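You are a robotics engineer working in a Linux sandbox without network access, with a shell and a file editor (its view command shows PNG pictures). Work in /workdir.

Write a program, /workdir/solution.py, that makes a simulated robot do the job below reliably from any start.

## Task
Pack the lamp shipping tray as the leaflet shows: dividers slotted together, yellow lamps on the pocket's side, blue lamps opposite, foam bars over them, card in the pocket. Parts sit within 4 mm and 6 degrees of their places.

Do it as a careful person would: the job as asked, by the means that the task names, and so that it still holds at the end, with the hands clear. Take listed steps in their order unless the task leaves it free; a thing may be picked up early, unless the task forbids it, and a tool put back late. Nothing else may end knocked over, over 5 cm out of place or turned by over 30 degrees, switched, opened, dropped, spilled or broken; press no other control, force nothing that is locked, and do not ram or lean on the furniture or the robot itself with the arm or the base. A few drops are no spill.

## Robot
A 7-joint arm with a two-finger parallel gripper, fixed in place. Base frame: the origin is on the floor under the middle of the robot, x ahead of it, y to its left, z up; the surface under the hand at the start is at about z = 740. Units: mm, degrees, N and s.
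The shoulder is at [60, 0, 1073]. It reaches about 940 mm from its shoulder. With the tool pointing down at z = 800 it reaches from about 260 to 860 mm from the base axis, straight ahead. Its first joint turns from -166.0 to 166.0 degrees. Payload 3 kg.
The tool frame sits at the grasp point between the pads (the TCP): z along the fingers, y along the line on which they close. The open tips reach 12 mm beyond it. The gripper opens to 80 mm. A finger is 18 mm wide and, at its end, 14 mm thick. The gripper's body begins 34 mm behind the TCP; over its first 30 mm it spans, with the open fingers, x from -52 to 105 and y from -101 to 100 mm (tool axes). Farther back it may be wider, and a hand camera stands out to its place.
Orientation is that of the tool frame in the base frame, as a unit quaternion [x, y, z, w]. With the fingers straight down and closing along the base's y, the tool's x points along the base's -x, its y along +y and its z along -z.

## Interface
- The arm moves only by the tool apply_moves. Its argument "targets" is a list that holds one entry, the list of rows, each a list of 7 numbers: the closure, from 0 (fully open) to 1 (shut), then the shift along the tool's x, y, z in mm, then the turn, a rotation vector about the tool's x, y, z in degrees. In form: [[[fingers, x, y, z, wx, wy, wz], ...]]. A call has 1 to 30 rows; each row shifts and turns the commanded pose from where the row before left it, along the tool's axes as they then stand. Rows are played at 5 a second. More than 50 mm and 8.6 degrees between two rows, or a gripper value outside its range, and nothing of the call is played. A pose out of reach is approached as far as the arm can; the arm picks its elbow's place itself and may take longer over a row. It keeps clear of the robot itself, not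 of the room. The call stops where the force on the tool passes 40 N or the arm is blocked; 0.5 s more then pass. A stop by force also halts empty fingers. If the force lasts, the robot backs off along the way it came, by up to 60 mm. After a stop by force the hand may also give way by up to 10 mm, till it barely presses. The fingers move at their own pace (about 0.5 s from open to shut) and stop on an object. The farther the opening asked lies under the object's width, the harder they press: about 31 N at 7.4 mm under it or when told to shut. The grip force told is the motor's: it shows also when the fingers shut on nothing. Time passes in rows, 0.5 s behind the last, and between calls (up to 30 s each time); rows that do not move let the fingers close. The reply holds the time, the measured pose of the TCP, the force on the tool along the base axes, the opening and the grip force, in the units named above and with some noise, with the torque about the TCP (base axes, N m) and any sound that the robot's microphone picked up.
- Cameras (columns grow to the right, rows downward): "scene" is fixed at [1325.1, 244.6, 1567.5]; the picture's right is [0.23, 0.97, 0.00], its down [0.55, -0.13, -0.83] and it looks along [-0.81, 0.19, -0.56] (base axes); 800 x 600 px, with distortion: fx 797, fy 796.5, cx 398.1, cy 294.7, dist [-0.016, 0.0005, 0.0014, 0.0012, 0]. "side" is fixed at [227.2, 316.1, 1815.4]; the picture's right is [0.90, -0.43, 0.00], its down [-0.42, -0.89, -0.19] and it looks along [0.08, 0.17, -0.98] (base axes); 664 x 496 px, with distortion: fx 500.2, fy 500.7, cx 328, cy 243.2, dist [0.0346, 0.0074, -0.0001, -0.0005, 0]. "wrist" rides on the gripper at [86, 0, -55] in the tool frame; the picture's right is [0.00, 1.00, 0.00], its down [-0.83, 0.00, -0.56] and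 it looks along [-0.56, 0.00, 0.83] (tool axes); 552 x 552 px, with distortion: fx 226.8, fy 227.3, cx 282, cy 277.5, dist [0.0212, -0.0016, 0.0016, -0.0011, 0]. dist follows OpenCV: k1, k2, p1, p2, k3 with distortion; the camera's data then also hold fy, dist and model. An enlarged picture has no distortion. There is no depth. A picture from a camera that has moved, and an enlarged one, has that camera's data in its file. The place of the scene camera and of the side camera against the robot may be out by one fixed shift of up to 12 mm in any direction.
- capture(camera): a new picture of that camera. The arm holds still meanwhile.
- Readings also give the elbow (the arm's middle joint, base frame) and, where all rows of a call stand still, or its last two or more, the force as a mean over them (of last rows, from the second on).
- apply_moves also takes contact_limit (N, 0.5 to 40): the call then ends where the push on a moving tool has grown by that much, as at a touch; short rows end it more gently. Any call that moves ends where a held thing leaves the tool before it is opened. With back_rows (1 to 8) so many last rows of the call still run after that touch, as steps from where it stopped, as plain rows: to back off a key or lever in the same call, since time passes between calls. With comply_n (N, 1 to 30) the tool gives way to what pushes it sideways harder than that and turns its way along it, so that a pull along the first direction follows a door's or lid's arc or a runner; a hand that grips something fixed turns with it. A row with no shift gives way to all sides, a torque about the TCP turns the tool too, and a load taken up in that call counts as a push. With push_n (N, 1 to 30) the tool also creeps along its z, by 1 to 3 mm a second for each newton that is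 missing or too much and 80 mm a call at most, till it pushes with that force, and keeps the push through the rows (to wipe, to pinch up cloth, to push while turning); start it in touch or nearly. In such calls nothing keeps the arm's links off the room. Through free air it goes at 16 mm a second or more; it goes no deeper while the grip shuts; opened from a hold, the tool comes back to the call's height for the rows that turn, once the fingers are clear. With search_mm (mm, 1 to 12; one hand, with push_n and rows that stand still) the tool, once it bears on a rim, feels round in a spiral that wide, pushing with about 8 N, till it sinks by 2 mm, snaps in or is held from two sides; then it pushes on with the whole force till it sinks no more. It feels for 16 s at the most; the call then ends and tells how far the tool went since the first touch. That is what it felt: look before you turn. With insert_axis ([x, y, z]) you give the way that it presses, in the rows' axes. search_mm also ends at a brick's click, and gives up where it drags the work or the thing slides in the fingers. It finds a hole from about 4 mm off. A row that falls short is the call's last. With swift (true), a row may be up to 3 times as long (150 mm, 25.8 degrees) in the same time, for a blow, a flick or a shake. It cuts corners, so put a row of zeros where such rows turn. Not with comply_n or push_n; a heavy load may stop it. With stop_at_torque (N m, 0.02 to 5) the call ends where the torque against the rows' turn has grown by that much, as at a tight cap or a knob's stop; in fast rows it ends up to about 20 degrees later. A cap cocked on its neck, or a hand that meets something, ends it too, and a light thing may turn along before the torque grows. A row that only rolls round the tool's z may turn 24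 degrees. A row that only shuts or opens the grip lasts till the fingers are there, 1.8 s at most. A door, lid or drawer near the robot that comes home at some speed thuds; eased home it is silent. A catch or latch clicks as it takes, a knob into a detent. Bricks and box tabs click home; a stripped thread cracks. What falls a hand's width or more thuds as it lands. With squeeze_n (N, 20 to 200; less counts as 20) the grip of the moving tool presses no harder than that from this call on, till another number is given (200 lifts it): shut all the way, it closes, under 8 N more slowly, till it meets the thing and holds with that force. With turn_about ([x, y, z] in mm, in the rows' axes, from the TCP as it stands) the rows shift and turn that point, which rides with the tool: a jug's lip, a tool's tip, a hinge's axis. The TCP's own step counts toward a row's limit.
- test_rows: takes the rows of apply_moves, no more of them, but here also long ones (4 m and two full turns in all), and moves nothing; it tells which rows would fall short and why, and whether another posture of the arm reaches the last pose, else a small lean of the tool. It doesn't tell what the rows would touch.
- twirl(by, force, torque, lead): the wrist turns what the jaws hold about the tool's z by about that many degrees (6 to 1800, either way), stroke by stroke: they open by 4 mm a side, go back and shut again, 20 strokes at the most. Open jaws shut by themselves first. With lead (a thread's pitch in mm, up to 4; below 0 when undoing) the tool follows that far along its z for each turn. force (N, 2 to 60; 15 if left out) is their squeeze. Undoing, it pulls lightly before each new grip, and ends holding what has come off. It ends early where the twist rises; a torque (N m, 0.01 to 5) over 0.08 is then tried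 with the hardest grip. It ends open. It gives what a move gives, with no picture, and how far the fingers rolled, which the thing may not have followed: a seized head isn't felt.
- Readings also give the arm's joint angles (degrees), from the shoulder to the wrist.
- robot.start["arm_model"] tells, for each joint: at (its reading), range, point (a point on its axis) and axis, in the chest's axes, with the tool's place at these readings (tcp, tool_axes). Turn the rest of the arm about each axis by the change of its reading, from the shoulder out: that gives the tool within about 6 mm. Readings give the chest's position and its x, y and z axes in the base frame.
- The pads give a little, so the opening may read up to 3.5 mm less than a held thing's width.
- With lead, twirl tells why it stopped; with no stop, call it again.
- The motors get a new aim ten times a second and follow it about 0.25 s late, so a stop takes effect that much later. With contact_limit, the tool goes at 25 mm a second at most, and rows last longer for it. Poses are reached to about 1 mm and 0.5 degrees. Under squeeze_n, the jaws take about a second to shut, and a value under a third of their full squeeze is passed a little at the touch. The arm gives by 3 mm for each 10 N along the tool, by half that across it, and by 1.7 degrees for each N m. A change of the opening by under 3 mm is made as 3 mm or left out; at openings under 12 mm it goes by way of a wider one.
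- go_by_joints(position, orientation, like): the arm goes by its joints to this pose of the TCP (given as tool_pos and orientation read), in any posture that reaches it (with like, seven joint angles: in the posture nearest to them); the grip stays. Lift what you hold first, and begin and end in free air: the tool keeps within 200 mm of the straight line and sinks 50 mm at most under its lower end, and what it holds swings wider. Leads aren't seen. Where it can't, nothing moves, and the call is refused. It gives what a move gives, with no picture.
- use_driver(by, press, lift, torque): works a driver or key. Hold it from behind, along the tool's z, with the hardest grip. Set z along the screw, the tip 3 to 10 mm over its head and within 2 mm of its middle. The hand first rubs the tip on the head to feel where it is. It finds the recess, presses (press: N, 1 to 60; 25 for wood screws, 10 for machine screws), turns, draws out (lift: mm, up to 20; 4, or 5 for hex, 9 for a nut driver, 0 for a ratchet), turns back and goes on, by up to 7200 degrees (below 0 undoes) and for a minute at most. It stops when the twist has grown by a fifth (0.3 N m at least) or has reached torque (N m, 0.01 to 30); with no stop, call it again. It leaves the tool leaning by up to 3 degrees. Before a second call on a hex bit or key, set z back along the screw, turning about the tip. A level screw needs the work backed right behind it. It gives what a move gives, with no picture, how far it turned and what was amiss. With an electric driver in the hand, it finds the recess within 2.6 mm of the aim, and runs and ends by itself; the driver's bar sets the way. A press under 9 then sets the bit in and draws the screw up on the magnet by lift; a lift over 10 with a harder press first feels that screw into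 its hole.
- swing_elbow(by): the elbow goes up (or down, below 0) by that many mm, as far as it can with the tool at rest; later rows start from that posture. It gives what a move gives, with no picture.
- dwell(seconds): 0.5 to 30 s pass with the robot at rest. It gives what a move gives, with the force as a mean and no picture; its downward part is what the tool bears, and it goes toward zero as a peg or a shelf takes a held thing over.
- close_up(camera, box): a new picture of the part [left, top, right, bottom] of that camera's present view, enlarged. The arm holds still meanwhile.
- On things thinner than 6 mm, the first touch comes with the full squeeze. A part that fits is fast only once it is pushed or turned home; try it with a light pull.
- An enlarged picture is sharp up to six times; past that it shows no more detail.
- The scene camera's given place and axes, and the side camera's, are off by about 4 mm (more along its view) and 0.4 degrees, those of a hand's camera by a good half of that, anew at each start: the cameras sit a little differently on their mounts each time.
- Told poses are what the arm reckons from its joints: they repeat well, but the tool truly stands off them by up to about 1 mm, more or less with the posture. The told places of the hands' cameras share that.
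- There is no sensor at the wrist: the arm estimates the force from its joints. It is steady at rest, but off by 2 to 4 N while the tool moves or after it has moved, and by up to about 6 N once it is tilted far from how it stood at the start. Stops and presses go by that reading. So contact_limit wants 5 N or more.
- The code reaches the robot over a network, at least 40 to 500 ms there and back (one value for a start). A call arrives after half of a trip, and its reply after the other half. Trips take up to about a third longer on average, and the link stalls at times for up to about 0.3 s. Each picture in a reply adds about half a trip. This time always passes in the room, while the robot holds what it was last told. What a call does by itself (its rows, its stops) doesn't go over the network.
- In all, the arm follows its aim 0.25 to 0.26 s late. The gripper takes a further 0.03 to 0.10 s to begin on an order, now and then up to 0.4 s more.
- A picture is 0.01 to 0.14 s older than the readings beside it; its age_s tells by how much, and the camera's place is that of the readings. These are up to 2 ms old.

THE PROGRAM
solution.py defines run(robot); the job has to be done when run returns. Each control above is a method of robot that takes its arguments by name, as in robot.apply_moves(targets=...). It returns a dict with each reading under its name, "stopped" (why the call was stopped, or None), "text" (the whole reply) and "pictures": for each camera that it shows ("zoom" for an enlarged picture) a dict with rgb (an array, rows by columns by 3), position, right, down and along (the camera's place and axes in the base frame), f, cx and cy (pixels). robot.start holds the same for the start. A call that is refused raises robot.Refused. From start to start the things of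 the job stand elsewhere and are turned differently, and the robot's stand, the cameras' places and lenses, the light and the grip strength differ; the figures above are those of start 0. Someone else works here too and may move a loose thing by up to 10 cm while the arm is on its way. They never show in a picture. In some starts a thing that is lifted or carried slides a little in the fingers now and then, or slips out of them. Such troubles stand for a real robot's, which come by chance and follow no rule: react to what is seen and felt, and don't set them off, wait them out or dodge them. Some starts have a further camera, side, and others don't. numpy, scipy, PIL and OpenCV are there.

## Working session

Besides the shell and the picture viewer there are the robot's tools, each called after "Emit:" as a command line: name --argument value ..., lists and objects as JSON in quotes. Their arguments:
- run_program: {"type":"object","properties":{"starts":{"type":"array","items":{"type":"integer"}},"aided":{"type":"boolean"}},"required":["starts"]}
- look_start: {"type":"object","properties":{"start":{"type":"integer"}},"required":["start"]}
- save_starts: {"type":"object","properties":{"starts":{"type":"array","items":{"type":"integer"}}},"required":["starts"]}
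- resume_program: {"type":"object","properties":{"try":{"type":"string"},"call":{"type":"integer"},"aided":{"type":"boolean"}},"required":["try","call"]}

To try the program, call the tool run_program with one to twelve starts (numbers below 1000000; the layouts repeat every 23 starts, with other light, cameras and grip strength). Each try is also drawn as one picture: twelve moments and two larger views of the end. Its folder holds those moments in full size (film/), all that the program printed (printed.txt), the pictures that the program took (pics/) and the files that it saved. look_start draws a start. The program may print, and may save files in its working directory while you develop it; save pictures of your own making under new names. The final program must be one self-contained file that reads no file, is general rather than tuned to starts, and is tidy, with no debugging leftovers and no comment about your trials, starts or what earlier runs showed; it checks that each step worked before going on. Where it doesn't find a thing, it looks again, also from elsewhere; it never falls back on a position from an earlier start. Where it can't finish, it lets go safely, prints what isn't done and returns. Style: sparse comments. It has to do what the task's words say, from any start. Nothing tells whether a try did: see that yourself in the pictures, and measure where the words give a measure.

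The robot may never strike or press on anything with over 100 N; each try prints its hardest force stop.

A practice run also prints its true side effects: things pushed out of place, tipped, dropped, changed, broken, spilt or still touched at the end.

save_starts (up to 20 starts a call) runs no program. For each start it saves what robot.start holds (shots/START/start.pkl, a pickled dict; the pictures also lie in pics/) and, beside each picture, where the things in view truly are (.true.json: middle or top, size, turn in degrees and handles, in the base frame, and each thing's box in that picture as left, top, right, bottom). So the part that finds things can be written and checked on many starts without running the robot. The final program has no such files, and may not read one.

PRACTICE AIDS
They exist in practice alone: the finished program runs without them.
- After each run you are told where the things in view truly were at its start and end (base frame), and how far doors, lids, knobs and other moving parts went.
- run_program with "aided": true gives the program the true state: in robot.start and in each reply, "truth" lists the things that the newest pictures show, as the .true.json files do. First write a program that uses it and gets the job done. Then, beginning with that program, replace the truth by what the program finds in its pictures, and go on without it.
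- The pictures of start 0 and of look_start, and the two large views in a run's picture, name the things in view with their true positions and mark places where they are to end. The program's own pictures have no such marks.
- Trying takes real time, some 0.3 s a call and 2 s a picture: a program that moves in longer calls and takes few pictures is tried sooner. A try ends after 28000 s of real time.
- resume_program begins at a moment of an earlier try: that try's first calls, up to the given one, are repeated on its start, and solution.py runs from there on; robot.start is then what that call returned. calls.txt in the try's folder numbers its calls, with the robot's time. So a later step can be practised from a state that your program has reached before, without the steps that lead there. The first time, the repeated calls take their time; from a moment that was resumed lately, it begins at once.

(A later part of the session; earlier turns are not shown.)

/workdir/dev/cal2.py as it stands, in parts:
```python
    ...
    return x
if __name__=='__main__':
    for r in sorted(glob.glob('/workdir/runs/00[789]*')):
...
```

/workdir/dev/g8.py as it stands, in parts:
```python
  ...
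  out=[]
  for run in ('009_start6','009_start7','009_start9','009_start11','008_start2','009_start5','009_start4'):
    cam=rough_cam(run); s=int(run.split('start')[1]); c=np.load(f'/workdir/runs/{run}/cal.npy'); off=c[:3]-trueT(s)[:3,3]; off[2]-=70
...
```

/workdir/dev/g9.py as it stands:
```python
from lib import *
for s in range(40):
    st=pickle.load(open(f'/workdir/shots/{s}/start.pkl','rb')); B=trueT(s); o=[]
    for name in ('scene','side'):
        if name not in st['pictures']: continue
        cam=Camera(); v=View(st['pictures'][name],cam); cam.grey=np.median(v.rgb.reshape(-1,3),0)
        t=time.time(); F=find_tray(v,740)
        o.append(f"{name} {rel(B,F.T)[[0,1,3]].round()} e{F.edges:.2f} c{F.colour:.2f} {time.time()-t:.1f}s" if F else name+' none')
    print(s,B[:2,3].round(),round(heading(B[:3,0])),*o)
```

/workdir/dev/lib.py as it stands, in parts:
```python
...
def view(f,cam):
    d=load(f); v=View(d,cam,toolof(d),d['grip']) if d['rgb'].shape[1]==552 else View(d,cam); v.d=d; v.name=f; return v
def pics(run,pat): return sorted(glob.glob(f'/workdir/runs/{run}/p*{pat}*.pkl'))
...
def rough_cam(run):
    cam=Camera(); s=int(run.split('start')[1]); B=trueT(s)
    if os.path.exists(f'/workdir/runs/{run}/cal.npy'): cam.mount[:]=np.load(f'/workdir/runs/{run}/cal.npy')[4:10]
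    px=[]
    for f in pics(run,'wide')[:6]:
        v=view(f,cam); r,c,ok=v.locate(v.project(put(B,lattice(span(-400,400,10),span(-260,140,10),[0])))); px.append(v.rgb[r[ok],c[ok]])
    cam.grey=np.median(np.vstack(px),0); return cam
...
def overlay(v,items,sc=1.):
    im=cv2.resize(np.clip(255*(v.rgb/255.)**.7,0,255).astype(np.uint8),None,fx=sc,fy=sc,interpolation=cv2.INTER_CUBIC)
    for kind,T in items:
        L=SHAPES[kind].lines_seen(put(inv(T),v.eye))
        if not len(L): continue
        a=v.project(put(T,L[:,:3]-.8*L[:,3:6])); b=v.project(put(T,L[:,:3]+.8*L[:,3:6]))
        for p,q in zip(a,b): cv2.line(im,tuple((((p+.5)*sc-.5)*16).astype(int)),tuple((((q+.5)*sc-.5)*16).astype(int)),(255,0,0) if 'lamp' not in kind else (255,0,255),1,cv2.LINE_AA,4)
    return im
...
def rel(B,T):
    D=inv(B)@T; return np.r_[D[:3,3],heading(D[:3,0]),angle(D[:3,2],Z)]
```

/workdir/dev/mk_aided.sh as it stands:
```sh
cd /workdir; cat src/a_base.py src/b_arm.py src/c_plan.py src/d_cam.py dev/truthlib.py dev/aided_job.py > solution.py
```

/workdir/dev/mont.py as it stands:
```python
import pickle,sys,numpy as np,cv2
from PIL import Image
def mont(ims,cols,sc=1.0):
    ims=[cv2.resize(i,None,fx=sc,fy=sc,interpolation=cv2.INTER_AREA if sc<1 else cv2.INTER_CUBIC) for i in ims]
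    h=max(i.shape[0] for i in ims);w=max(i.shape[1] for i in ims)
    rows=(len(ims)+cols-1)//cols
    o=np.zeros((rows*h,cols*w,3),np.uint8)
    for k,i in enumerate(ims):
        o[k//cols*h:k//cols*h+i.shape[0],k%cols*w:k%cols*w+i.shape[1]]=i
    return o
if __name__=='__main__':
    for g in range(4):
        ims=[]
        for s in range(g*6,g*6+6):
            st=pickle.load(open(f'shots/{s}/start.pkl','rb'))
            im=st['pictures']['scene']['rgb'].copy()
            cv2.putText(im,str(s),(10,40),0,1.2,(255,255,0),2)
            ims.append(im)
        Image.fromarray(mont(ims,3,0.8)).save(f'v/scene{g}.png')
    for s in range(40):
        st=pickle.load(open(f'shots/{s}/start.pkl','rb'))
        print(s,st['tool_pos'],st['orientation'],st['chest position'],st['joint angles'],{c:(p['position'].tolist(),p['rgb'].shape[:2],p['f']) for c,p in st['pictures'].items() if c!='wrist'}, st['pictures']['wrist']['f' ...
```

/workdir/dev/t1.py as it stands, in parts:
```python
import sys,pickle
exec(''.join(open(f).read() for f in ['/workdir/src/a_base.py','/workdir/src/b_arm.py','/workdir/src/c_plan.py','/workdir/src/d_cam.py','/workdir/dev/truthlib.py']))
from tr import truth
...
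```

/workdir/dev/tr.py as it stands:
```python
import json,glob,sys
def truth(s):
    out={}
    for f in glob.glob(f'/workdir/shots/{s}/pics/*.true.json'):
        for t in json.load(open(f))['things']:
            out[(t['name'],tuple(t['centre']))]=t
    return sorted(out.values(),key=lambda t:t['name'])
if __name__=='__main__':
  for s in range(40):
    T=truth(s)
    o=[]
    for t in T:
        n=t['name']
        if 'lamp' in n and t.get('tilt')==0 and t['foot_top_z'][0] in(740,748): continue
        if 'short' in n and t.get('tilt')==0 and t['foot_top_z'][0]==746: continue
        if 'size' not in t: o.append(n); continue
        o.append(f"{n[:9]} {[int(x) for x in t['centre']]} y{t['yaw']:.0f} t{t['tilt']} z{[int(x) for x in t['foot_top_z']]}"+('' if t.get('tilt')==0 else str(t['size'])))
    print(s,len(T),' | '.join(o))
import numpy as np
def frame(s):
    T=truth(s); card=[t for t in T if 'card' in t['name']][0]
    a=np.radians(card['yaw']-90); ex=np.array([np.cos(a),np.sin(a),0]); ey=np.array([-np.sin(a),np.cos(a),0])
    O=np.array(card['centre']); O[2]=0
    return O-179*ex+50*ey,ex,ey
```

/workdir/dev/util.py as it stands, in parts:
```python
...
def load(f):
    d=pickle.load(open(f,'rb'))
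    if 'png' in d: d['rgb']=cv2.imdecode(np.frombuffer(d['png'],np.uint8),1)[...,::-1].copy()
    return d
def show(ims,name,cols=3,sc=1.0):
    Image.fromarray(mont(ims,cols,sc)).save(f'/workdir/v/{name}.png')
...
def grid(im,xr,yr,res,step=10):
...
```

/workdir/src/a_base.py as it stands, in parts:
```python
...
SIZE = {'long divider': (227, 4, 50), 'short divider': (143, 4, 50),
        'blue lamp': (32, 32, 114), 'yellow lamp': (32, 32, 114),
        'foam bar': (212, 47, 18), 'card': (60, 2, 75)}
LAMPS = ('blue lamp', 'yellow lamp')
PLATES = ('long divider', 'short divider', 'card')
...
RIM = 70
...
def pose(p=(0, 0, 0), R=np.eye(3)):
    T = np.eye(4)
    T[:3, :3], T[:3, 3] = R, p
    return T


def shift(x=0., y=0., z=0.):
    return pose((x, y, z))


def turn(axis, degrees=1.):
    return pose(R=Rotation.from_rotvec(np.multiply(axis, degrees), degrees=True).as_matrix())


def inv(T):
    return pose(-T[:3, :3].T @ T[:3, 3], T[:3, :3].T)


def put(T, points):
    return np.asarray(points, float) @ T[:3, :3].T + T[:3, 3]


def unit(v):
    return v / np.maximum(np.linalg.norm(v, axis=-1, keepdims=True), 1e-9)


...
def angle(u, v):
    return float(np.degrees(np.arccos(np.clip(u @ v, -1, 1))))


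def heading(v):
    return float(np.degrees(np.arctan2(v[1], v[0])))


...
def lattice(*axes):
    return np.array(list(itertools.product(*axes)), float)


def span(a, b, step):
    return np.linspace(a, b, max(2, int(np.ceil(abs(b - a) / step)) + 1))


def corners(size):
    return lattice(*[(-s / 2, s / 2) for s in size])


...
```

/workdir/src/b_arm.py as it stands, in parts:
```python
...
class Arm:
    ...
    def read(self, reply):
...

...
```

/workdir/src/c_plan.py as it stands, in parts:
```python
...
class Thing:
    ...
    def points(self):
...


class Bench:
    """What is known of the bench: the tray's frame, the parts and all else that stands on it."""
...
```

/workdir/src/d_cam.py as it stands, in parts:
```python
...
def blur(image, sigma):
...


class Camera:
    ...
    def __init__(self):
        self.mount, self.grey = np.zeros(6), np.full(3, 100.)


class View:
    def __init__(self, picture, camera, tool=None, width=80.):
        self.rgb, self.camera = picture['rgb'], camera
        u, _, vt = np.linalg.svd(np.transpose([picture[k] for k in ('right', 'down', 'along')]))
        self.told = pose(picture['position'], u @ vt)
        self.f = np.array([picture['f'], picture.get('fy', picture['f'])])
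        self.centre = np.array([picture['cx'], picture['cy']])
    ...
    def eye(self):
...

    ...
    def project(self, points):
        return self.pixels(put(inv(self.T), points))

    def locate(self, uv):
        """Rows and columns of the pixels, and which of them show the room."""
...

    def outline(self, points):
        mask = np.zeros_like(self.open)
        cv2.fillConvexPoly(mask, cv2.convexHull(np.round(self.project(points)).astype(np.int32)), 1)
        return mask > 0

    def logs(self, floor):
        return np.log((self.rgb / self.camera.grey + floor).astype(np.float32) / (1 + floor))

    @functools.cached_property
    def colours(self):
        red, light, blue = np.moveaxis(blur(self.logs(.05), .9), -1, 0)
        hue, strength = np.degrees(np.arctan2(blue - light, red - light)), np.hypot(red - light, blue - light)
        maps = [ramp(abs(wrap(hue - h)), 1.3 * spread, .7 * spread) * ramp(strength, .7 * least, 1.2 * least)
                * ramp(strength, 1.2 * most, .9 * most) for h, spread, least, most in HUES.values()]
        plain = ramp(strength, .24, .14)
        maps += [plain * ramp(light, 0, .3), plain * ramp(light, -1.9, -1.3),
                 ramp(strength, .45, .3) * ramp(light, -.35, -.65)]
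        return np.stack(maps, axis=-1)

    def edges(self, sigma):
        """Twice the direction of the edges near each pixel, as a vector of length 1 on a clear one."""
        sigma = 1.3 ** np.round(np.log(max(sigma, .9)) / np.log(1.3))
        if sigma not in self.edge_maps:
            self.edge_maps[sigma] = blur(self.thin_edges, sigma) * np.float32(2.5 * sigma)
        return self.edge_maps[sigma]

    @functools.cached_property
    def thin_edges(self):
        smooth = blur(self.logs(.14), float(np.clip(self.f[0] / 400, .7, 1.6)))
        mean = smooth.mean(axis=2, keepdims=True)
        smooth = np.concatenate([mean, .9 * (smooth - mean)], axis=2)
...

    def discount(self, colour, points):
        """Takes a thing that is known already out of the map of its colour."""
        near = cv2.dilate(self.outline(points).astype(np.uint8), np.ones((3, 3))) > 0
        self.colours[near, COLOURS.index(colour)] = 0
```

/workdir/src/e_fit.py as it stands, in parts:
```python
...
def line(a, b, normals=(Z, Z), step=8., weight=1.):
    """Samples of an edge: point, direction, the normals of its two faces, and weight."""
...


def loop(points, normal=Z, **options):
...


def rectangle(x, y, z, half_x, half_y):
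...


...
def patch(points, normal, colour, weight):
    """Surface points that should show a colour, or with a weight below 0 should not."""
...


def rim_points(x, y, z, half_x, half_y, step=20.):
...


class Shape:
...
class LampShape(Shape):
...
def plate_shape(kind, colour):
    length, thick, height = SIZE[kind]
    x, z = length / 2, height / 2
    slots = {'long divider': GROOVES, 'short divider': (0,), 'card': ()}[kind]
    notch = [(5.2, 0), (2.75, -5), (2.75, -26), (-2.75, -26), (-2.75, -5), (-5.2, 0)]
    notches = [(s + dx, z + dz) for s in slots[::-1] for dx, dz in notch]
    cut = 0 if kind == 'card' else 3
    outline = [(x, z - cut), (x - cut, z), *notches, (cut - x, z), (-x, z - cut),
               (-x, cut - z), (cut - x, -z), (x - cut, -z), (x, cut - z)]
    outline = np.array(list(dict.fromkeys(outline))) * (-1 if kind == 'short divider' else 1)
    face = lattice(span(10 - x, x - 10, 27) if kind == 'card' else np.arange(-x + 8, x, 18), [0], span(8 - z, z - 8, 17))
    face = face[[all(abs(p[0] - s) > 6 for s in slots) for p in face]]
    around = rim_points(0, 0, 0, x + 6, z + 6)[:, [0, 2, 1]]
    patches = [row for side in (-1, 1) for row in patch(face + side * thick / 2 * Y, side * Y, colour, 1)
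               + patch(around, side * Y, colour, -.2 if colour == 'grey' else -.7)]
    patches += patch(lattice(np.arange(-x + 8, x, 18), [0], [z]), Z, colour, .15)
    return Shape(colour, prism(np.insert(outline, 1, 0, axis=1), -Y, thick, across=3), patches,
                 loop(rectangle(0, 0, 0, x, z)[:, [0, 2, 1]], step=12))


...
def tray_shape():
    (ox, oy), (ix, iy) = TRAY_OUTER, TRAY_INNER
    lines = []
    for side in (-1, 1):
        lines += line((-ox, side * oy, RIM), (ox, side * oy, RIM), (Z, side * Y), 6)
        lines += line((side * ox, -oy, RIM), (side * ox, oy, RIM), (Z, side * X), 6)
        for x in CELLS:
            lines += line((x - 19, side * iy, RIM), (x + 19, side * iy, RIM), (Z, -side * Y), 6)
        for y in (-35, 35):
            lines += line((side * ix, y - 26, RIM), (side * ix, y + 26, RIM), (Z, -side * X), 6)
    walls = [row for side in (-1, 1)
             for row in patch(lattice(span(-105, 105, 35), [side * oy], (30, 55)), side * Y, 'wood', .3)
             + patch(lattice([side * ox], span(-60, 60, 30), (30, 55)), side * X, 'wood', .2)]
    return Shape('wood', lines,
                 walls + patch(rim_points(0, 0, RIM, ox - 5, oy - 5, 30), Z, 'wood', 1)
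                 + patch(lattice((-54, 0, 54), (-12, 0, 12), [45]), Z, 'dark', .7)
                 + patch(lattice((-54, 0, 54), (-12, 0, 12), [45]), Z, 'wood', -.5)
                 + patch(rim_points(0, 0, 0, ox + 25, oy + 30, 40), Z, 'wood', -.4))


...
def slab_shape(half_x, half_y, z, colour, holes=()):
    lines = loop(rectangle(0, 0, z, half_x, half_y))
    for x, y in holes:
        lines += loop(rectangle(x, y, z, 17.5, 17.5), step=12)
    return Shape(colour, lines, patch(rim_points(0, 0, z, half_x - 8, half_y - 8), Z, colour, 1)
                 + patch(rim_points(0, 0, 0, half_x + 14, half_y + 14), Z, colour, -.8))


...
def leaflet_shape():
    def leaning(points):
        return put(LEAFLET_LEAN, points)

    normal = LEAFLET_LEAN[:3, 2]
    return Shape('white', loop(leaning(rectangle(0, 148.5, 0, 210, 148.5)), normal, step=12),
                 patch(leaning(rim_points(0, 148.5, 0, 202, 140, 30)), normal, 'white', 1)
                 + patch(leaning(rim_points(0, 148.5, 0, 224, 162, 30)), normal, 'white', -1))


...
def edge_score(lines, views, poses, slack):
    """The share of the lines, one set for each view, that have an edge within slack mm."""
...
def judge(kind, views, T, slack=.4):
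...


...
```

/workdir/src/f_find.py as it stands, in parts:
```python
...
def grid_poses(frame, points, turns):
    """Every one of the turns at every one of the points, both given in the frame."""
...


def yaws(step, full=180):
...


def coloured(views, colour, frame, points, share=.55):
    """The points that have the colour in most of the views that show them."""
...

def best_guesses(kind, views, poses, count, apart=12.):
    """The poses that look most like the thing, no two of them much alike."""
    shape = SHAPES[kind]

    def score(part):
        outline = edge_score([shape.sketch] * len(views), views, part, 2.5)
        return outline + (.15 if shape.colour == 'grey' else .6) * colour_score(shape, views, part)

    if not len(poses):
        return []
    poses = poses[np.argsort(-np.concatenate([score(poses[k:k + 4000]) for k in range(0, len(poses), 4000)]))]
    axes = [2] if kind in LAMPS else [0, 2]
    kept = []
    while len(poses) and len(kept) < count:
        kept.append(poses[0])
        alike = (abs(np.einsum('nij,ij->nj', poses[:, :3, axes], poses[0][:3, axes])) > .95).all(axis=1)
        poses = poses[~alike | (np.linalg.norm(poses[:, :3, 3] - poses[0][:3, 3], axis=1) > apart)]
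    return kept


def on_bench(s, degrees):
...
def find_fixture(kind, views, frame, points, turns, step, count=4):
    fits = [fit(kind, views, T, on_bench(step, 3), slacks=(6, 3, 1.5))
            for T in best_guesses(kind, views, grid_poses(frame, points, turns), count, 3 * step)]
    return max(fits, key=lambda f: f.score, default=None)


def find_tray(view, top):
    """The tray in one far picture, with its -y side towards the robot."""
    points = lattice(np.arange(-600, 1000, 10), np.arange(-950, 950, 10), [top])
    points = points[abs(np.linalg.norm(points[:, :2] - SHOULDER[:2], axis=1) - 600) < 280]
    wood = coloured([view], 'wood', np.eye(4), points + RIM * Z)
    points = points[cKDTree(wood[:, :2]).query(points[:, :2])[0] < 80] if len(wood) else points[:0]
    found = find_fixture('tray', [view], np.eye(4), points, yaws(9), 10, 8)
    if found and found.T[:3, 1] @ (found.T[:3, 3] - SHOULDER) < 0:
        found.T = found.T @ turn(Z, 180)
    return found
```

View /workdir/v/g1.png

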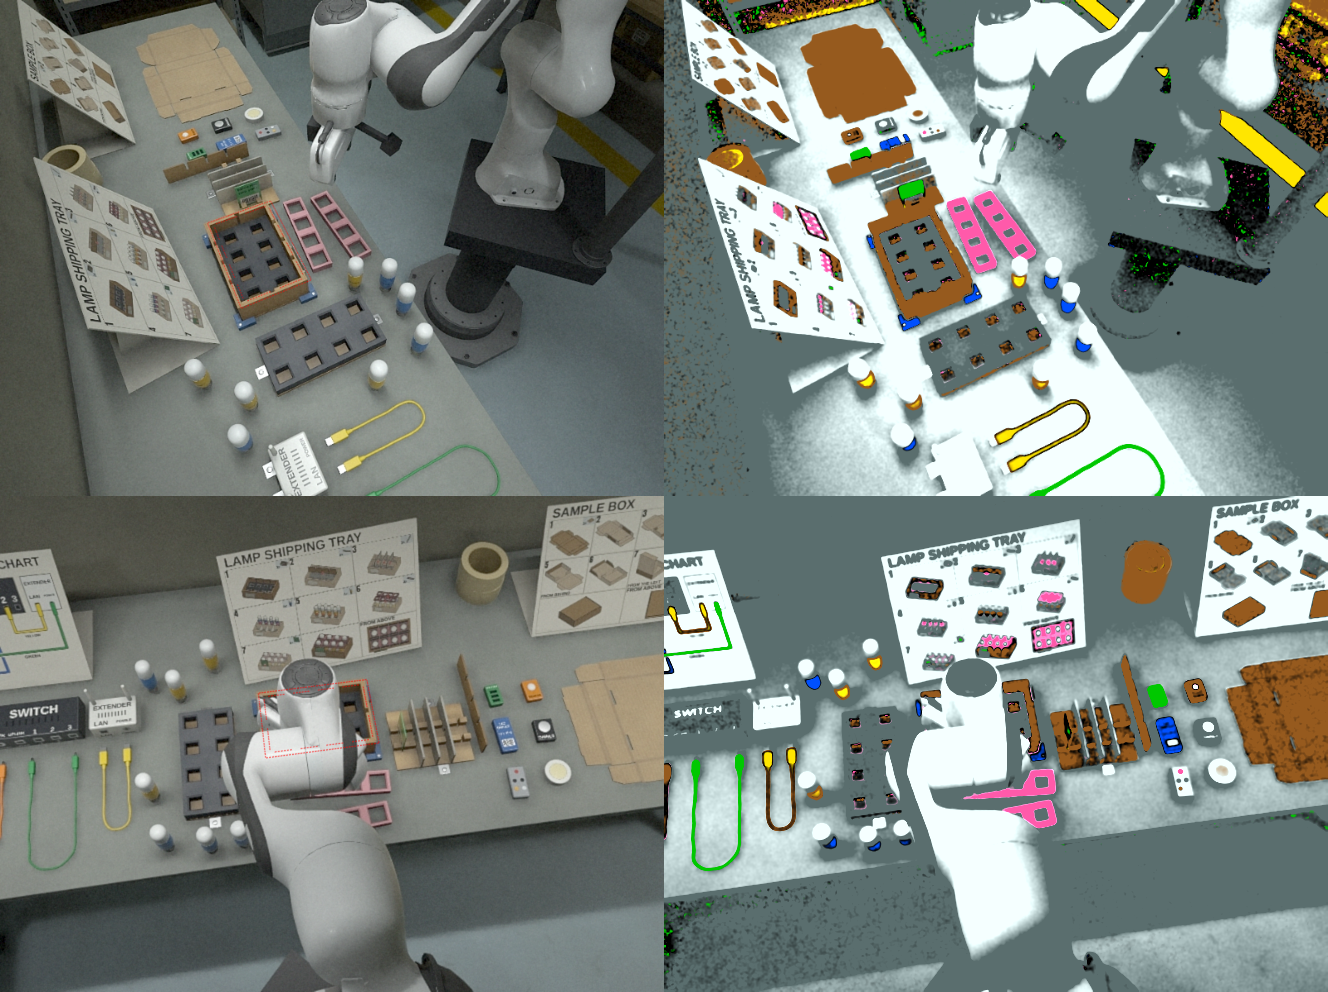

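```bash
cd /workdir; python3 - <<'E'
s=open('src/d_cam.py').read()
s=s.replace('''        self.mount, self.grey = np.zeros(6), np.full(3, 100.)
''','''        self.mount, self.grey = np.zeros(6), np.full(3, 100.)

    def learn_grey(self, views, points):
        pixels = np.vstack([view.rgb[v[seen], u[seen]] for view in views
                            for v, u, seen in [view.locate(view.project(points))]])
        if len(pixels) > 50:
            pixels = pixels[np.argsort(pixels[:, 1])]
            self.grey = np.median(pixels[len(pixels) // 2:int(.85 * len(pixels))], axis=0) + 1.
''')
s=s.replace("blur(self.logs(.05), .9)","blur(self.logs(.07), .9)")
s=s.replace("        return self.pixels(put(inv(self.T), points))","        return self.pixels(put(inv(self.T), points))")
open('src/d_cam.py','w').write(s)
s=open('src/e_fit.py').read()
s=s.replace("patch(rim_points(0, 0, 0, ox + 25, oy + 30, 40), Z, 'wood', -.4))","patch(rim_points(0, 0, 0, ox + 25, oy + 30, 40), Z, 'wood', -.4),\n                 loop(rectangle(0, 0, RIM, ox - 5, oy - 5), step=25))")
s=s.replace("+ patch(rim_points(0, 0, 0, half_x + 14, half_y + 14), Z, colour, -.8))","+ patch(rim_points(0, 0, 0, half_x + 14, half_y + 14), Z, colour, -.8),\n                 loop(rectangle(0, 0, z, half_x, half_y), step=20))")
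s=s.replace('''    return Shape('white', loop(leaning(rectangle(0, 148.5, 0, 210, 148.5)), normal, step=12),''','''    outline = loop(leaning(rectangle(0, 148.5, 0, 210, 148.5)), normal, step=20)
    return Shape('white', outline,''').replace("normal, 'white', -1))","normal, 'white', -1), outline)")
open('src/e_fit.py','w').write(s)
s=open('src/f_find.py').read()
s=s.replace("def best_guesses(kind, views, poses, count, apart=12.):","def best_guesses(kind, views, poses, count, apart=12., slack=2.5):").replace("views, part, 2.5)","views, part, slack)")
s=s.replace("count, 3 * step)]","count, 3 * step, .6 * step)]")
s=s.replace("    wood = coloured([view]","    view.camera.learn_grey([view], points)\n    wood = coloured([view]")
open('src/f_find.py','w').write(s)
E
cd dev; sed -i 's/; cam.grey=np.median(v.rgb.reshape(-1,3),0)//' g9.py; sed -i 's/    print(s,B.*/    print(s,*o,end="  |" if s%2==0 else "\\n")/; s/ {time.time()-t:.1f}s//' g9.py;  time python3 g9.py | sed 's/scene//g; s/side//g; s/  */ /g'
```

```text
0 [-10. 10. -0.] e0.70 c0.68 [-1. 6. 0.] e0.84 c0.78 |1 [-6. 1. -0.] e0.76 c0.78 [-11. -4. -0.] e0.75 c0.78
2 [-9. -5. -0.] e0.79 c0.76 [-6. -6. -0.] e0.80 c0.79 |3 [-12. 3. -0.] e0.79 c0.80 [-11. 6. -0.] e0.77 c0.80
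4 [4. 8. 1.] e0.80 c0.73 [ 38. -60. -89.] e0.38 c0.23 |5 [ 1. 18. 1.] e0.74 c0.75 [-2. 5. -0.] e0.83 c0.81
6 [ 4. 9. -0.] e0.81 c0.69 [ 3. 4. -0.] e0.83 c0.75 |7 [-5. 5. -0.] e0.77 c0.69 [ 1. 7. -0.] e0.81 c0.79
8 [-11. 2. -0.] e0.79 c0.71 [-5. 3. -0.] e0.80 c0.84 |9 [-1. 1. 0.] e0.75 c0.70 [-4. -3. -0.] e0.86 c0.83
10 [10. 8. 0.] e0.78 c0.67 [ 7. 3. -0.] e0.85 c0.85 |11 [ 6. 2. -0.] e0.81 c0.65 [ 9. 7. -0.] e0.80 c0.83
12 [4. 4. 0.] e0.82 c0.75 [-0. 0. -0.] e0.82 c0.85 |13 [-2. 7. 0.] e0.68 c0.78 [ 36. -61. -91.] e0.41 c0.27
14 [-7. 1. -0.] e0.77 c0.79 [-5. -1. -0.] e0.80 c0.78 |15 [ 2. -1. -0.] e0.85 c0.74 [7. 1. 0.] e0.85 c0.82
16 [-3. -9. -0.] e0.80 c0.73 [-12. 11. -0.] e0.41 c0.33 |17 [-2. 9. -0.] e0.77 c0.73 [ 0. -2. 0.] e0.79 c0.84
18 [ 2. -3. -1.] e0.81 c0.73 [ 5. 9. -0.] e0.86 c0.85 |19 [-1. 9. -0.] e0.77 c0.63 [ 4. 6. -0.] e0.82 c0.77
20 [-19. 16. -0.] e0.72 c0.68 [-3. 10. 0.] e0.79 c0.82 |21 [-4. -0. 0.] e0.83 c0.71 [ 6. 5. -0.] e0.79 c0.77
22 [-3. 17. 0.] e0.74 c0.72 [-7. -0. -0.] e0.84 c0.76 |23 [ 4. 7. -1.] e0.82 c0.74 [-2. -4. -0.] e0.87 c0.78
24 [ 5. -4. 0.] e0.83 c0.70 [ 2. -3. -0.] e0.80 c0.85 |25 [-12. -10. -0.] e0.79 c0.74 [-8. 4. 0.] e0.83 c0.81
26 [-0. 4. -0.] e0.83 c0.73 [-5. 8. -0.] e0.84 c0.83 |27 [-1. -7. -0.] e0.63 c0.68 [ 2. -3. -0.] e0.78 c0.83
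28 [ -3. -10. -0.] e0.83 c0.71 [13. -0. -0.] e0.80 c0.79 |29 [-6. 9. -0.] e0.77 c0.75 [-1. -4. -1.] e0.87 c0.80
30 [ 4. -7. -0.] e0.81 c0.70 [ 3. 9. -0.] e0.78 c0.82 |31 [13. 7. -0.] e0.73 c0.70 [-1. 1. 0.] e0.81 c0.80
32 [-7. -2. -1.] e0.76 c0.59 [-5. 2. -0.] e0.71 c0.78 |33 [-6. -7. 0.] e0.67 c0.71 [-7. -1. -0.] e0.85 c0.82
34 [-9. 1. 0.] e0.81 c0.70 [-5. 6. 0.] e0.86 c0.83 |35 [-11. -4. 0.] e0.79 c0.76 [-3. -3. -0.] e0.46 c0.47
36 [-3. 5. -0.] e0.67 c0.77 [-2. -4. -0.] e0.87 c0.80 |37 [-10. -8. -0.] e0.69 c0.74 [8. 5. 0.] e0.80 c0.80
38 [-1. 10. 0.] e0.80 c0.74 [-578. 3. 90.] e0.42 c0.06 |39 [-6. 7. 0.] e0.75 c0.76 [-1. 4. -0.] e0.86 c0.85
real	1m54.886s
user	3m4.625s
sys	0m1.689s
```

```bash
cd /workdir; cat >> src/f_find.py <<'E'


BENCH_AREA = ((-470, 470), (-300, 290))
SUPPORTS = (0, 6, 8)


def area_points(step, heights=(0,)):
    return lattice(*[np.arange(*limits, step) for limits in BENCH_AREA], heights)


def frames_along(x, rolls):
    """Turns whose x lies along the direction, rolled about it by each angle from z up."""
    y = unit(np.cross(Z, x) + 1e-6 * Y)
    return np.array([pose(R=np.transpose([x, y, np.cross(x, y)])) @ turn(X, a) for a in rolls])


def lamp_guesses(kind, views, frame):
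    colour = SHAPES[kind].colour
    seeds = coloured(views, colour, frame, area_points(7, np.arange(10, 130, 9)))
    standing = np.vstack([coloured(views, colour, frame, area_points(5, [z + 49])) + 8 * Z for z in (0, 8)])
    axes = [turn(Z, a) @ turn(Y, tilt) @ shift(z=8) for tilt in (20, 45, 68, 90, 112, 135, 165)
            for a in np.arange(0, 360, 22 / np.sin(np.radians(tilt)))]
    return [grid_poses(frame, standing, np.eye(4)[None]), grid_poses(frame, seeds, np.array(axes))]


def straight_edges(views, frame):
    """Straight edges above the bench that several views agree on, as pairs of end points."""
    found = []
    for a, b in itertools.combinations(views, 2):
        A, B = a.segments, b.segments
        normals = unit(np.cross(B[:, 0], B[:, 1]))
        slope = np.einsum('iek,jk->ije', A, normals)
        ends = a.eye + A[:, None] * ((normals @ (b.eye - a.eye))[:, None] / (slope + 1e-9))[..., None]
        rays = unit(ends - b.eye)
        place = np.einsum('ijek,jk->ije', rays - B[:, :1], B[:, 1] - B[:, 0]) / np.sum((B[:, 1] - B[:, 0]) ** 2, axis=1)[:, None]
        shared = np.minimum(place.max(axis=2), 1) - np.maximum(place.min(axis=2), 0)
        found.append(ends[(shared > .5 * np.minimum(1, np.ptp(place, axis=2))) & (abs(slope).min(axis=2) > .06)])
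    ends = np.concatenate(found)
    q, length = put(inv(frame), ends), np.linalg.norm(ends[:, 1] - ends[:, 0], axis=1)
    low, high = np.transpose([*BENCH_AREA, (-4, 150)])
    ends = ends[((q > low) & (q < high)).all(axis=(1, 2)) & (length > 32) & (length < 235)]
    poses = np.tile(np.eye(4), (len(ends), 1, 1))
    poses[:, :3, 3], poses[:, :3, 0] = ends[:, 0], (ends[:, 1] - ends[:, 0]) / 50
    ruler = np.array(line((0, 0, 0), (50, 0, 0), step=5))
    support = edge_score([ruler] * len(views), views, poses, 1.)
    kept = []
    for pair in ends[np.argsort(-support)[:np.count_nonzero(support > .3)]]:
        if not any(min(abs(pair - other).max(), abs(pair - other[::-1]).max()) < 6 for other in kept):
            kept.append(pair)
    return np.reshape(kept, (-1, 2, 3))


def edge_guesses(kind, edges):
    """Poses in which one of the part's long edges lies on one of these."""
    length, thick, height = SIZE[kind]
    poses = []
    for a, b in edges:
        for long, wide, rest in ((length, height, np.eye(4)), (height, length, turn(Y, 90)))[:1 + (kind == 'card')]:
            spare = long - np.linalg.norm(b - a)
            if -8 < spare < .7 * long:
                turns = frames_along(unit(b - a), range(0, 360, 10))
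                offset = shift(0, thick / 2 if kind == 'foam bar' else 0, -wide / 2) @ rest
                poses.append(grid_poses(np.eye(4), (a + b) / 2 + span(-spare / 2, spare / 2, 8)[:, None] * unit(b - a),
                                        turns @ offset))
    return np.concatenate(poses) if poses else np.zeros((0, 4, 4))
E
python3 - <<'E'
s=open('/workdir/src/d_cam.py').read()
s=s.replace('''    def discount(self''','''    @functools.cached_property
    def segments(self):
        """The rays to both ends of each long straight edge."""
        logs = self.logs(.14)
        layers = (logs.mean(axis=2), logs[..., 0] - logs[..., 2], logs[..., 0] - logs[..., 1])
        found = [cv2.createLineSegmentDetector(quant=1.5).detect(np.clip(140 + 110 * layer, 0, 255).astype(np.uint8))[0]
                 for layer in layers]
        uv = np.concatenate([np.reshape([] if ends is None else ends, (-1, 2, 2)) for ends in found])
        uv = uv[(np.linalg.norm(uv[:, 1] - uv[:, 0], axis=1) > 16) & self.locate(uv.mean(axis=1))[2]]
        rays = np.concatenate([(uv - self.centre) / self.f, np.ones((len(uv), 2, 1))], axis=2)
        for _ in range(3):
            rays[..., :2] += (uv - self.pixels(rays)) / self.f
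        return unit(rays) @ self.T[:3, :3].T

    def discount(self''')
open('/workdir/src/d_cam.py','w').write(s)
s=open('/workdir/dev/lib.py').read()
a=s.index("    px=[]"); b=s.index("PAL=")
s=s[:a]+"    cam.learn_grey([view(f,cam) for f in pics(run,'wide')[:6]],put(B,lattice(span(-400,400,10),span(-260,140,10),[0]))); return cam\ndef calT(run): c=np.load(f'/workdir/runs/{run}/cal.npy'); return shift(c[0],c[1],c[2]-70)@turn(Z,c[3])\n"+s[b:]
open('/workdir/dev/lib.py','w').write(s)
E
cat > dev/g10.py <<'E'
from lib import *
ims=[]
for run in ('009_start4','009_start6'):
    cam=rough_cam(run); B=calT(run); vs=[view(f,cam) for f in pics(run,'wide')]
    t=time.time(); E=straight_edges(vs,B); print(len(E),[len(v.segments) for v in vs],time.time()-t)
    for v in (vs[3],vs[5]):
        im=overlay(v,[],1.5)
        for a,b in E: cv2.line(im,*[tuple((v.project(p)*1.5+.25).round().astype(int)) for p in (a,b)],(255,0,0),1)
        ims.append(im[:640])
    for kind in ('long divider','short divider','card'):
        t=time.time(); P=edge_guesses(kind,E); G=best_guesses(kind,vs,P,6); print(kind,len(P),round(time.time()-t,1))
        for T in G: print('   ',rel(B,T).round())
show(ims,'g1',2,1.0)
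E
cd dev; python3 g10.py
```

```text
4548 [515, 506, 422, 423, 486, 406] 96.92137670516968
long divider 982332 67.6
    [351.   5.  22.  92. 178.]
    [  -1.   74.   48. -180.    0.]
    [ -7.  65.  63.  -0. 180.]
    [  7.  65.  63.  -0. 180.]
    [349.  -7.  24.  92. 179.]
    [350.  21.  23.  92. 178.]
short divider 993240 49.1
    [200. 185. -12.   6.  40.]
    [   0.  144.   14. -175.   40.]
    [  23.  146.   15. -175.   40.]
    [164. 161.  18.   2.  31.]
    [ -22.  142.   14. -175.   40.]
    [214. 187. -12.   6.  40.]
card 842400 34.2
    [179. -50.  48. -95.   2.]
    [176. -49.  65.  90. 160.]
    [ 184.  -49.   59. -180.   90.]
    [188. -49.  49.  87. 160.]
    [176. -38.  68.  -5.  91.]
    [414.  31.  -9. -86.  40.]
4707 [515, 510, 396, 408, 456, 377] 103.87286829948425
long divider 975816 67.6
    [ -5.  76.  45. 180.   0.]
    [ 10.  77.  44. 180.   0.]
    [ -5. -73.  47. 180. 170.]
    [   6.  -79.   21. -180.  170.]
    [-19.  77.  44. 180.   0.]
    [ 11. -73.  47. 180. 170.]
short divider 1000692 55.6
    [174. 215. -12.  -1.  40.]
    [108. 201.   3. 179.  40.]
    [124. 200.   3. 179.  40.]
    [ 92. 201.   3. 179.  40.]
    [ 148.  200.    3. -180.   40.]
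    [135. 192.  23.  -3.  30.]
card 847512 38.7
    [429.  36. -10.  94.  70.]
    [178. -50.  44. -92.   1.]
    [424.  30.  -1. -86.  60.]
    [189. -51.  49.  91. 160.]
    [240. -24.  -9. -90.  90.]
    [240. -60.  -8. -90.  90.]
```

View /workdir/v/g1.png

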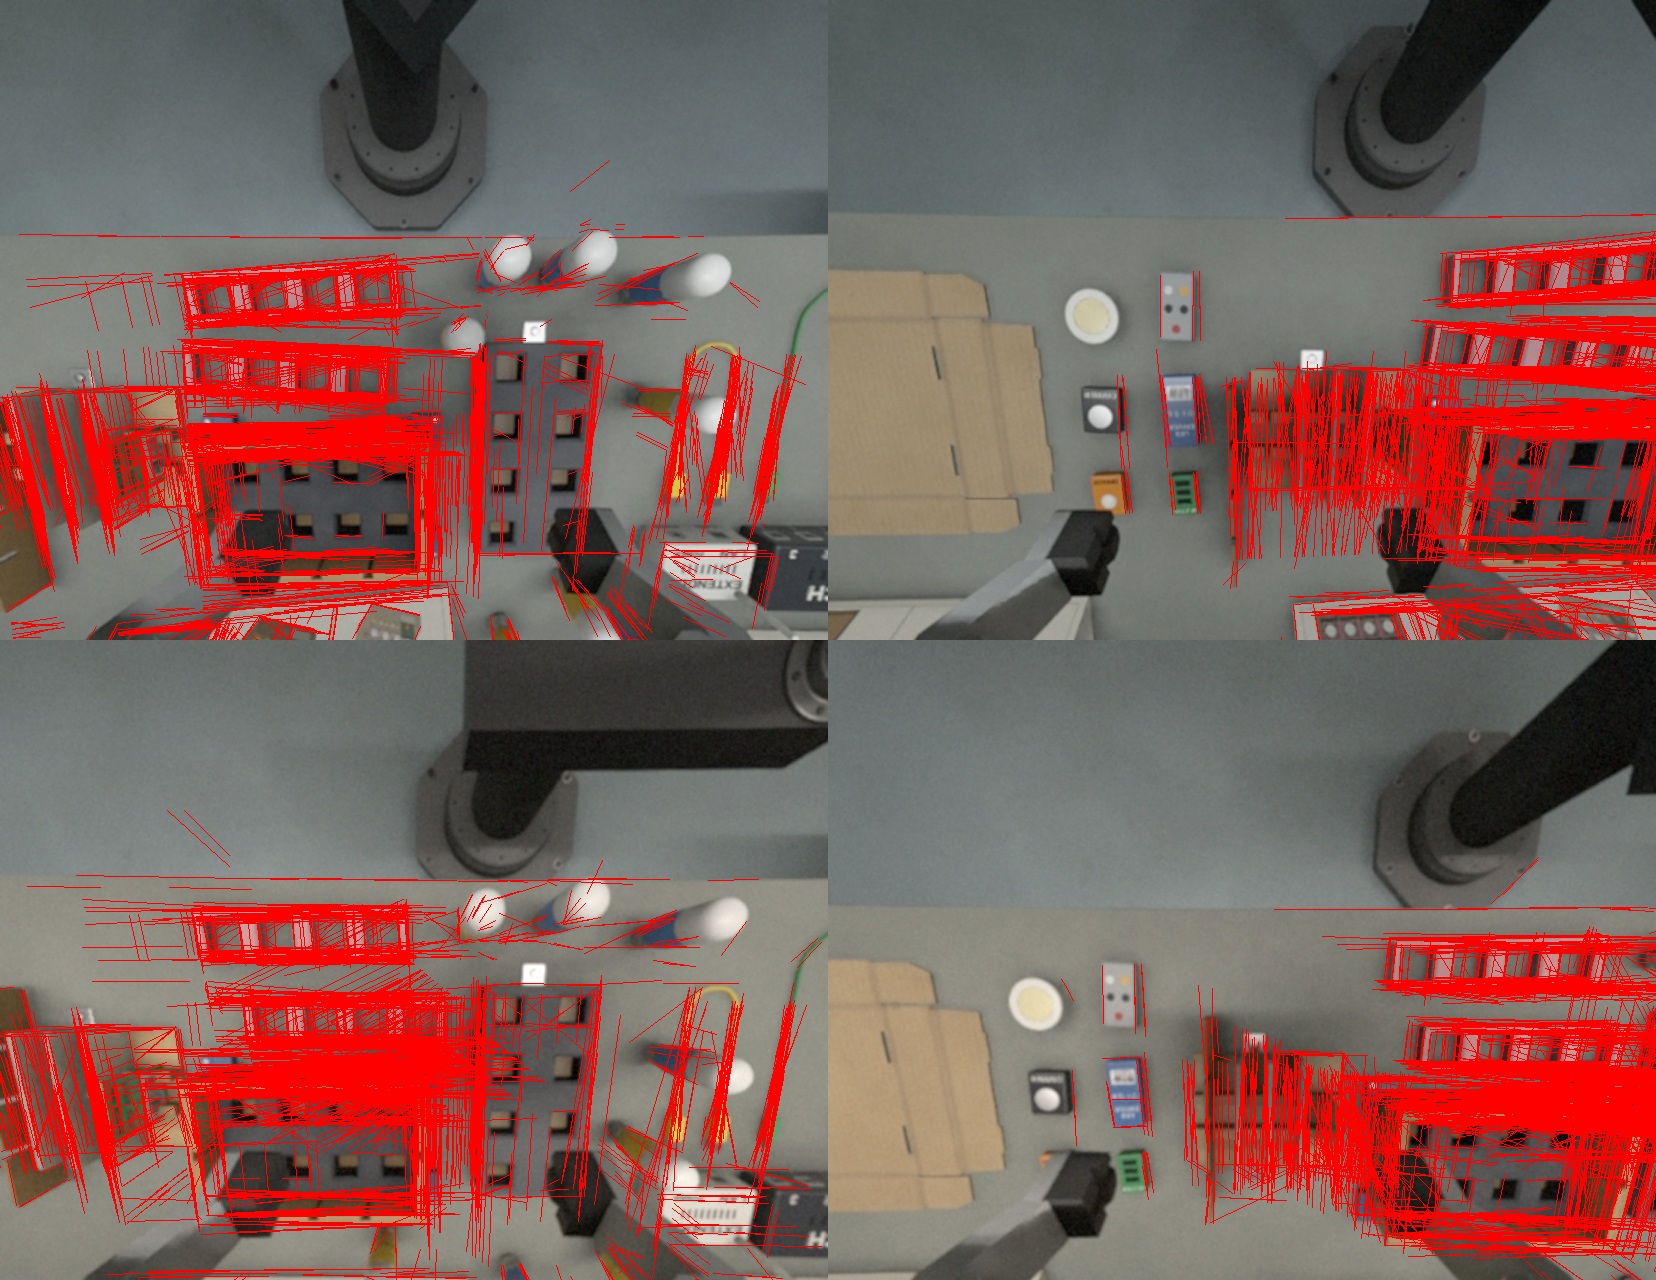

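```bash
cd /workdir; python3 - <<'E'
s=open('src/f_find.py').read()
s=s[:s.index("BENCH_AREA = ")]
s+='''BENCH_AREA = ((-470, 470), (-300, 290))
ANY_WAY = (3, 3, 3, 4, 4, 4)


def area_points(step, heights=(0,)):
    return lattice(*[np.arange(*limits, step) for limits in BENCH_AREA], heights)


def frames_along(x, rolls):
    """Turns whose x lies along the direction, rolled about it by each angle from z up."""
    y = unit(np.cross(Z, x) + 1e-6 * Y)
    return np.array([pose(R=np.transpose([x, y, np.cross(x, y)])) @ turn(X, a) for a in rolls])


def resting_guesses(kind, views, bench):
    """Poses in which the part stands or lies level where its colour is seen."""
    colour, (length, thick, height) = SHAPES[kind].colour, SIZE[kind]

    def spread(z, step, turns, at=0):
        return grid_poses(bench.T, coloured(views, colour, bench.T, area_points(step, [z + at]), .45) - at * Z, turns)

    if kind in LAMPS:
        return np.concatenate([spread(height / 2 + z, 5, np.eye(4)[None], -8) for z in (0, 8)])
    if kind == 'foam bar':
        return spread(height / 2, 6, yaws(4), 6)
    slots = grid_poses(bench.stand, lattice(STAND_SLOTS, span(-15, 15, 5), [6 + height / 2]), turn(Z, 90)[None])
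    if colour == 'grey':
        return slots
    return np.concatenate([slots, spread(height / 2, 5, yaws(3)), spread(thick + 1, 6, yaws(3, 360) @ turn(X, 90))])


def tumbled_lamps(kind, views, frame):
    seeds = coloured(views, SHAPES[kind].colour, frame, area_points(7, np.arange(10, 130, 9)))
    axes = [turn(Z, a) @ turn(Y, tilt) @ shift(z=8) for tilt in (20, 45, 68, 90, 112, 135, 165)
            for a in np.arange(0, 360, 22 / np.sin(np.radians(tilt)))]
    return grid_poses(frame, seeds, np.array(axes))


def straight_edges(views, frame):
    """Straight edges above the bench that several views agree on, as pairs of end points."""
    found = []
    for a, b in itertools.permutations(views, 2):
        A, B = a.segments, b.segments
        normals, along = unit(np.cross(B[:, 0], B[:, 1])), B[:, 1] - B[:, 0]
        slope = np.einsum('iek,jk->ije', A, normals)
        ends = a.eye + A[:, None] * ((normals @ (b.eye - a.eye))[:, None] / (slope + 1e-9))[..., None]
        place = np.einsum('ijek,jk->ije', unit(ends - b.eye) - B[:, :1], along / np.sum(along ** 2, axis=1)[:, None])
        shared = np.minimum(place.max(axis=2), 1) - np.maximum(place.min(axis=2), 0)
        found.append(ends[(shared > .6 * np.ptp(place, axis=2)) & (abs(slope).min(axis=2) > .06)])
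    ends = np.concatenate(found)
    q, length = put(inv(frame), ends), np.linalg.norm(ends[:, 1] - ends[:, 0], axis=1)
    low, high = np.transpose([*BENCH_AREA, (-4, 150)])
    ends = ends[((q > low) & (q < high)).all(axis=(1, 2)) & (length > 32) & (length < 235)]
    poses = np.tile(np.eye(4), (len(ends), 1, 1))
    poses[:, :3, 3], poses[:, :3, 0] = ends[:, 0], (ends[:, 1] - ends[:, 0]) / 50
    ruler = np.array(line((0, 0, 0), (50, 0, 0), step=5))
    support = edge_score([ruler] * len(views), views, poses, 1.)
    kept = np.zeros((0, 2, 3))
    for pair in ends[np.argsort(-support)[:3000]]:
        if len(kept) < 300 and all(abs(kept - p).max(axis=(1, 2)).min(initial=99) > 6 for p in (pair, pair[::-1])):
            kept = np.concatenate([kept, [pair]])
    return kept


def tumbled_boards(kind, edges):
    """Poses in which one of the part's long edges lies on one of these."""
    length, thick, height = SIZE[kind]
    poses = [np.zeros((0, 4, 4))]
    for a, b in edges:
        for long, wide, rest in ((length, height, np.eye(4)), (height, length, turn(Y, 90)))[:1 + (kind == 'card')]:
            spare = long - np.linalg.norm(b - a)
            if -8 < spare < .7 * long:
                middles = (a + b) / 2 + span(-spare / 2, spare / 2, 8)[:, None] * unit(b - a)
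                offset = shift(0, thick / 2 if kind == 'foam bar' else 0, -wide / 2) @ rest
                poses.append(grid_poses(np.eye(4), middles, frames_along(unit(b - a), range(0, 360, 10)) @ offset))
    return np.concatenate(poses)


def levelled(kind, T, top):
    """The nearest pose in which the part rests level on the bench, the stand or in the rack, or None."""
    if kind in LAMPS:
        T = shift(*T[:3, 3]) @ turn(Z, heading(T[:3, 2])) @ turn(Y, angle(T[:3, 2], Z))
    k = np.argmax(abs(T[2, :3]))
    up = T[:3, k] * np.sign(T[2, k])
    foot = T[2, 3] - SIZE[kind][k] / 2 - top
    support = min((0, 8 if kind in LAMPS else 6), key=lambda z: abs(z - foot))
    if angle(up, Z) > 3.5 or abs(foot - support) > 3:
        return None
    return pose(T[:3, 3] + (support - foot) * Z, turn(unit(np.cross(up, Z)), angle(up, Z))[:3, :3] @ T[:3, :3])


def nearest_views(views, T, count=4):
    def away(view):
        shown = view.locate(view.project(put(T, corners((60, 40, 60)))))[2].mean()
        return np.linalg.norm(view.eye - T[:3, 3]) / (shown + .01)
    return sorted(views, key=away)[:count]


def refine(kind, views, T, top, spread=ANY_WAY):
    """Fits a part freely near T, and again as resting level if it is about level."""
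    free = fit(kind, views, T, spread)
    if kind in PLATES:
        free = max([free] + [fit(kind, views, free.T @ turn(X, 180), (1, 1, 1, 1, 1, 1), slacks=(.6, .3))],
                   key=lambda f: f.score)
    T = levelled(kind, free.T, top)
    if T is None:
        return free
    level = fit(kind, views, T, on_bench(1.5, 1.5), slacks=(1., .3))
    return level if level.score > free.score - .04 else free
'''
open('src/f_find.py','w').write(s)
E
cat > dev/g10.py <<'E'
from lib import *
for r in sorted(glob.glob('/workdir/runs/00[89]*')):
    run=r.split('/')[-1]
    cam=rough_cam(run); B=calT(run); vs=[view(f,cam) for f in pics(run,'wide')]; b=Bench(B); o=[]
    t=time.time()
    for kind,step,turns in (('stand',8,yaws(90)),('rack',8,yaws(90)),('leaflet',12,np.array([turn(Z,a) for a in range(-24,25,4)]))):
        pts=area_points(step); pts=pts[pts[:,1]>100] if kind=='leaflet' else pts[(abs(pts[:,0])>150)|(abs(pts[:,1])>110)]
        F=find_fixture(kind,vs,B,pts,turns,step); setattr(b,kind,F.T)
        o.append(f"{kind} {rel(B,F.T)[[0,1,3]].round()} e{F.edges:.2f} c{F.colour:.2f}")
    o.append('pocket %.2f %.2f'%tuple(judge('pocket',[view(f,cam) for f in pics(run,'cal')],B@turn(Z,a),.7).score for a in (0,180)))
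    print(run,*o,round(time.time()-t,1))
E
cd dev; python3 g10.py | sed 's/  */ /g'
```

```text
008_start0 stand [245. -50. -0.] e0.44 c0.49 rack [-233. -42. -0.] e0.30 c0.31 leaflet [-43. 199. 1.] e0.58 c0.65 pocket 0.98 0.39 5.7
008_start2 stand [246. -50. -0.] e0.47 c0.45 rack [-236. -42. -0.] e0.33 c0.30 leaflet [ 42. 192. 4.] e0.67 c0.57 pocket 1.00 0.34 5.7
009_start11 stand [245. -51. -0.] e0.49 c0.42 rack [-237. -55. 1.] e0.35 c0.30 leaflet [-25. 206. 0.] e0.76 c0.74 pocket 1.01 0.34 5.8
009_start4 stand [246. -50. -0.] e0.44 c0.42 rack [-234. -56. -0.] e0.34 c0.30 leaflet [ 66. 160. 6.] e0.70 c0.78 pocket 1.00 0.35 5.7
009_start5 stand [245. -50. -0.] e0.48 c0.46 rack [-235. -53. -1.] e0.32 c0.30 leaflet [-14. 175. -2.] e0.55 c0.59 pocket 1.05 0.30 5.5
009_start6 stand [245. -51. -0.] e0.41 c0.43 rack [-237. -42. 0.] e0.31 c0.23 leaflet [ 36. 206. -1.] e0.67 c0.71 pocket 1.00 0.29 5.4
009_start7 stand [245. -50. -0.] e0.47 c0.40 rack [-237. -57. 0.] e0.31 c0.30 leaflet [ 26. 191. 6.] e0.71 c0.67 pocket 1.04 0.31 5.3
009_start9 stand [246. -51. -0.] e0.44 c0.40 rack [-234. -56. -1.] e0.33 c0.33 leaflet [-24. 198. 2.] e0.61 c0.71 pocket 1.02 0.33 5.3
```

```bash
cd /workdir/dev; cat > g11.py <<'E'
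from lib import *
from util import grid
def rect(v,B,z,xr,yr,res):
    xs=np.arange(*xr,res); ys=np.arange(yr[1],yr[0],-res); P=np.stack(np.broadcast_arrays(xs[None],ys[:,None],z),-1)
    uv=v.project(put(B,P)).astype(np.float32); im=cv2.remap(np.clip(255*(v.rgb/255.)**.6,0,255).astype(np.uint8),uv,None,cv2.INTER_CUBIC)
    return grid(im,xr,yr,res,20)
if __name__=='__main__':
    run='009_start4'; cam=rough_cam(run); B=calT(run); vs=[view(f,cam) for f in pics(run,'wide')]
    show([rect(vs[i],B,z,(-320,-150),(-200,100),.4) for i,z in ((2,30),(3,30),(1,30),(0,30))],'g1',4)
E
python3 g11.py
```

```text
(no output)
```

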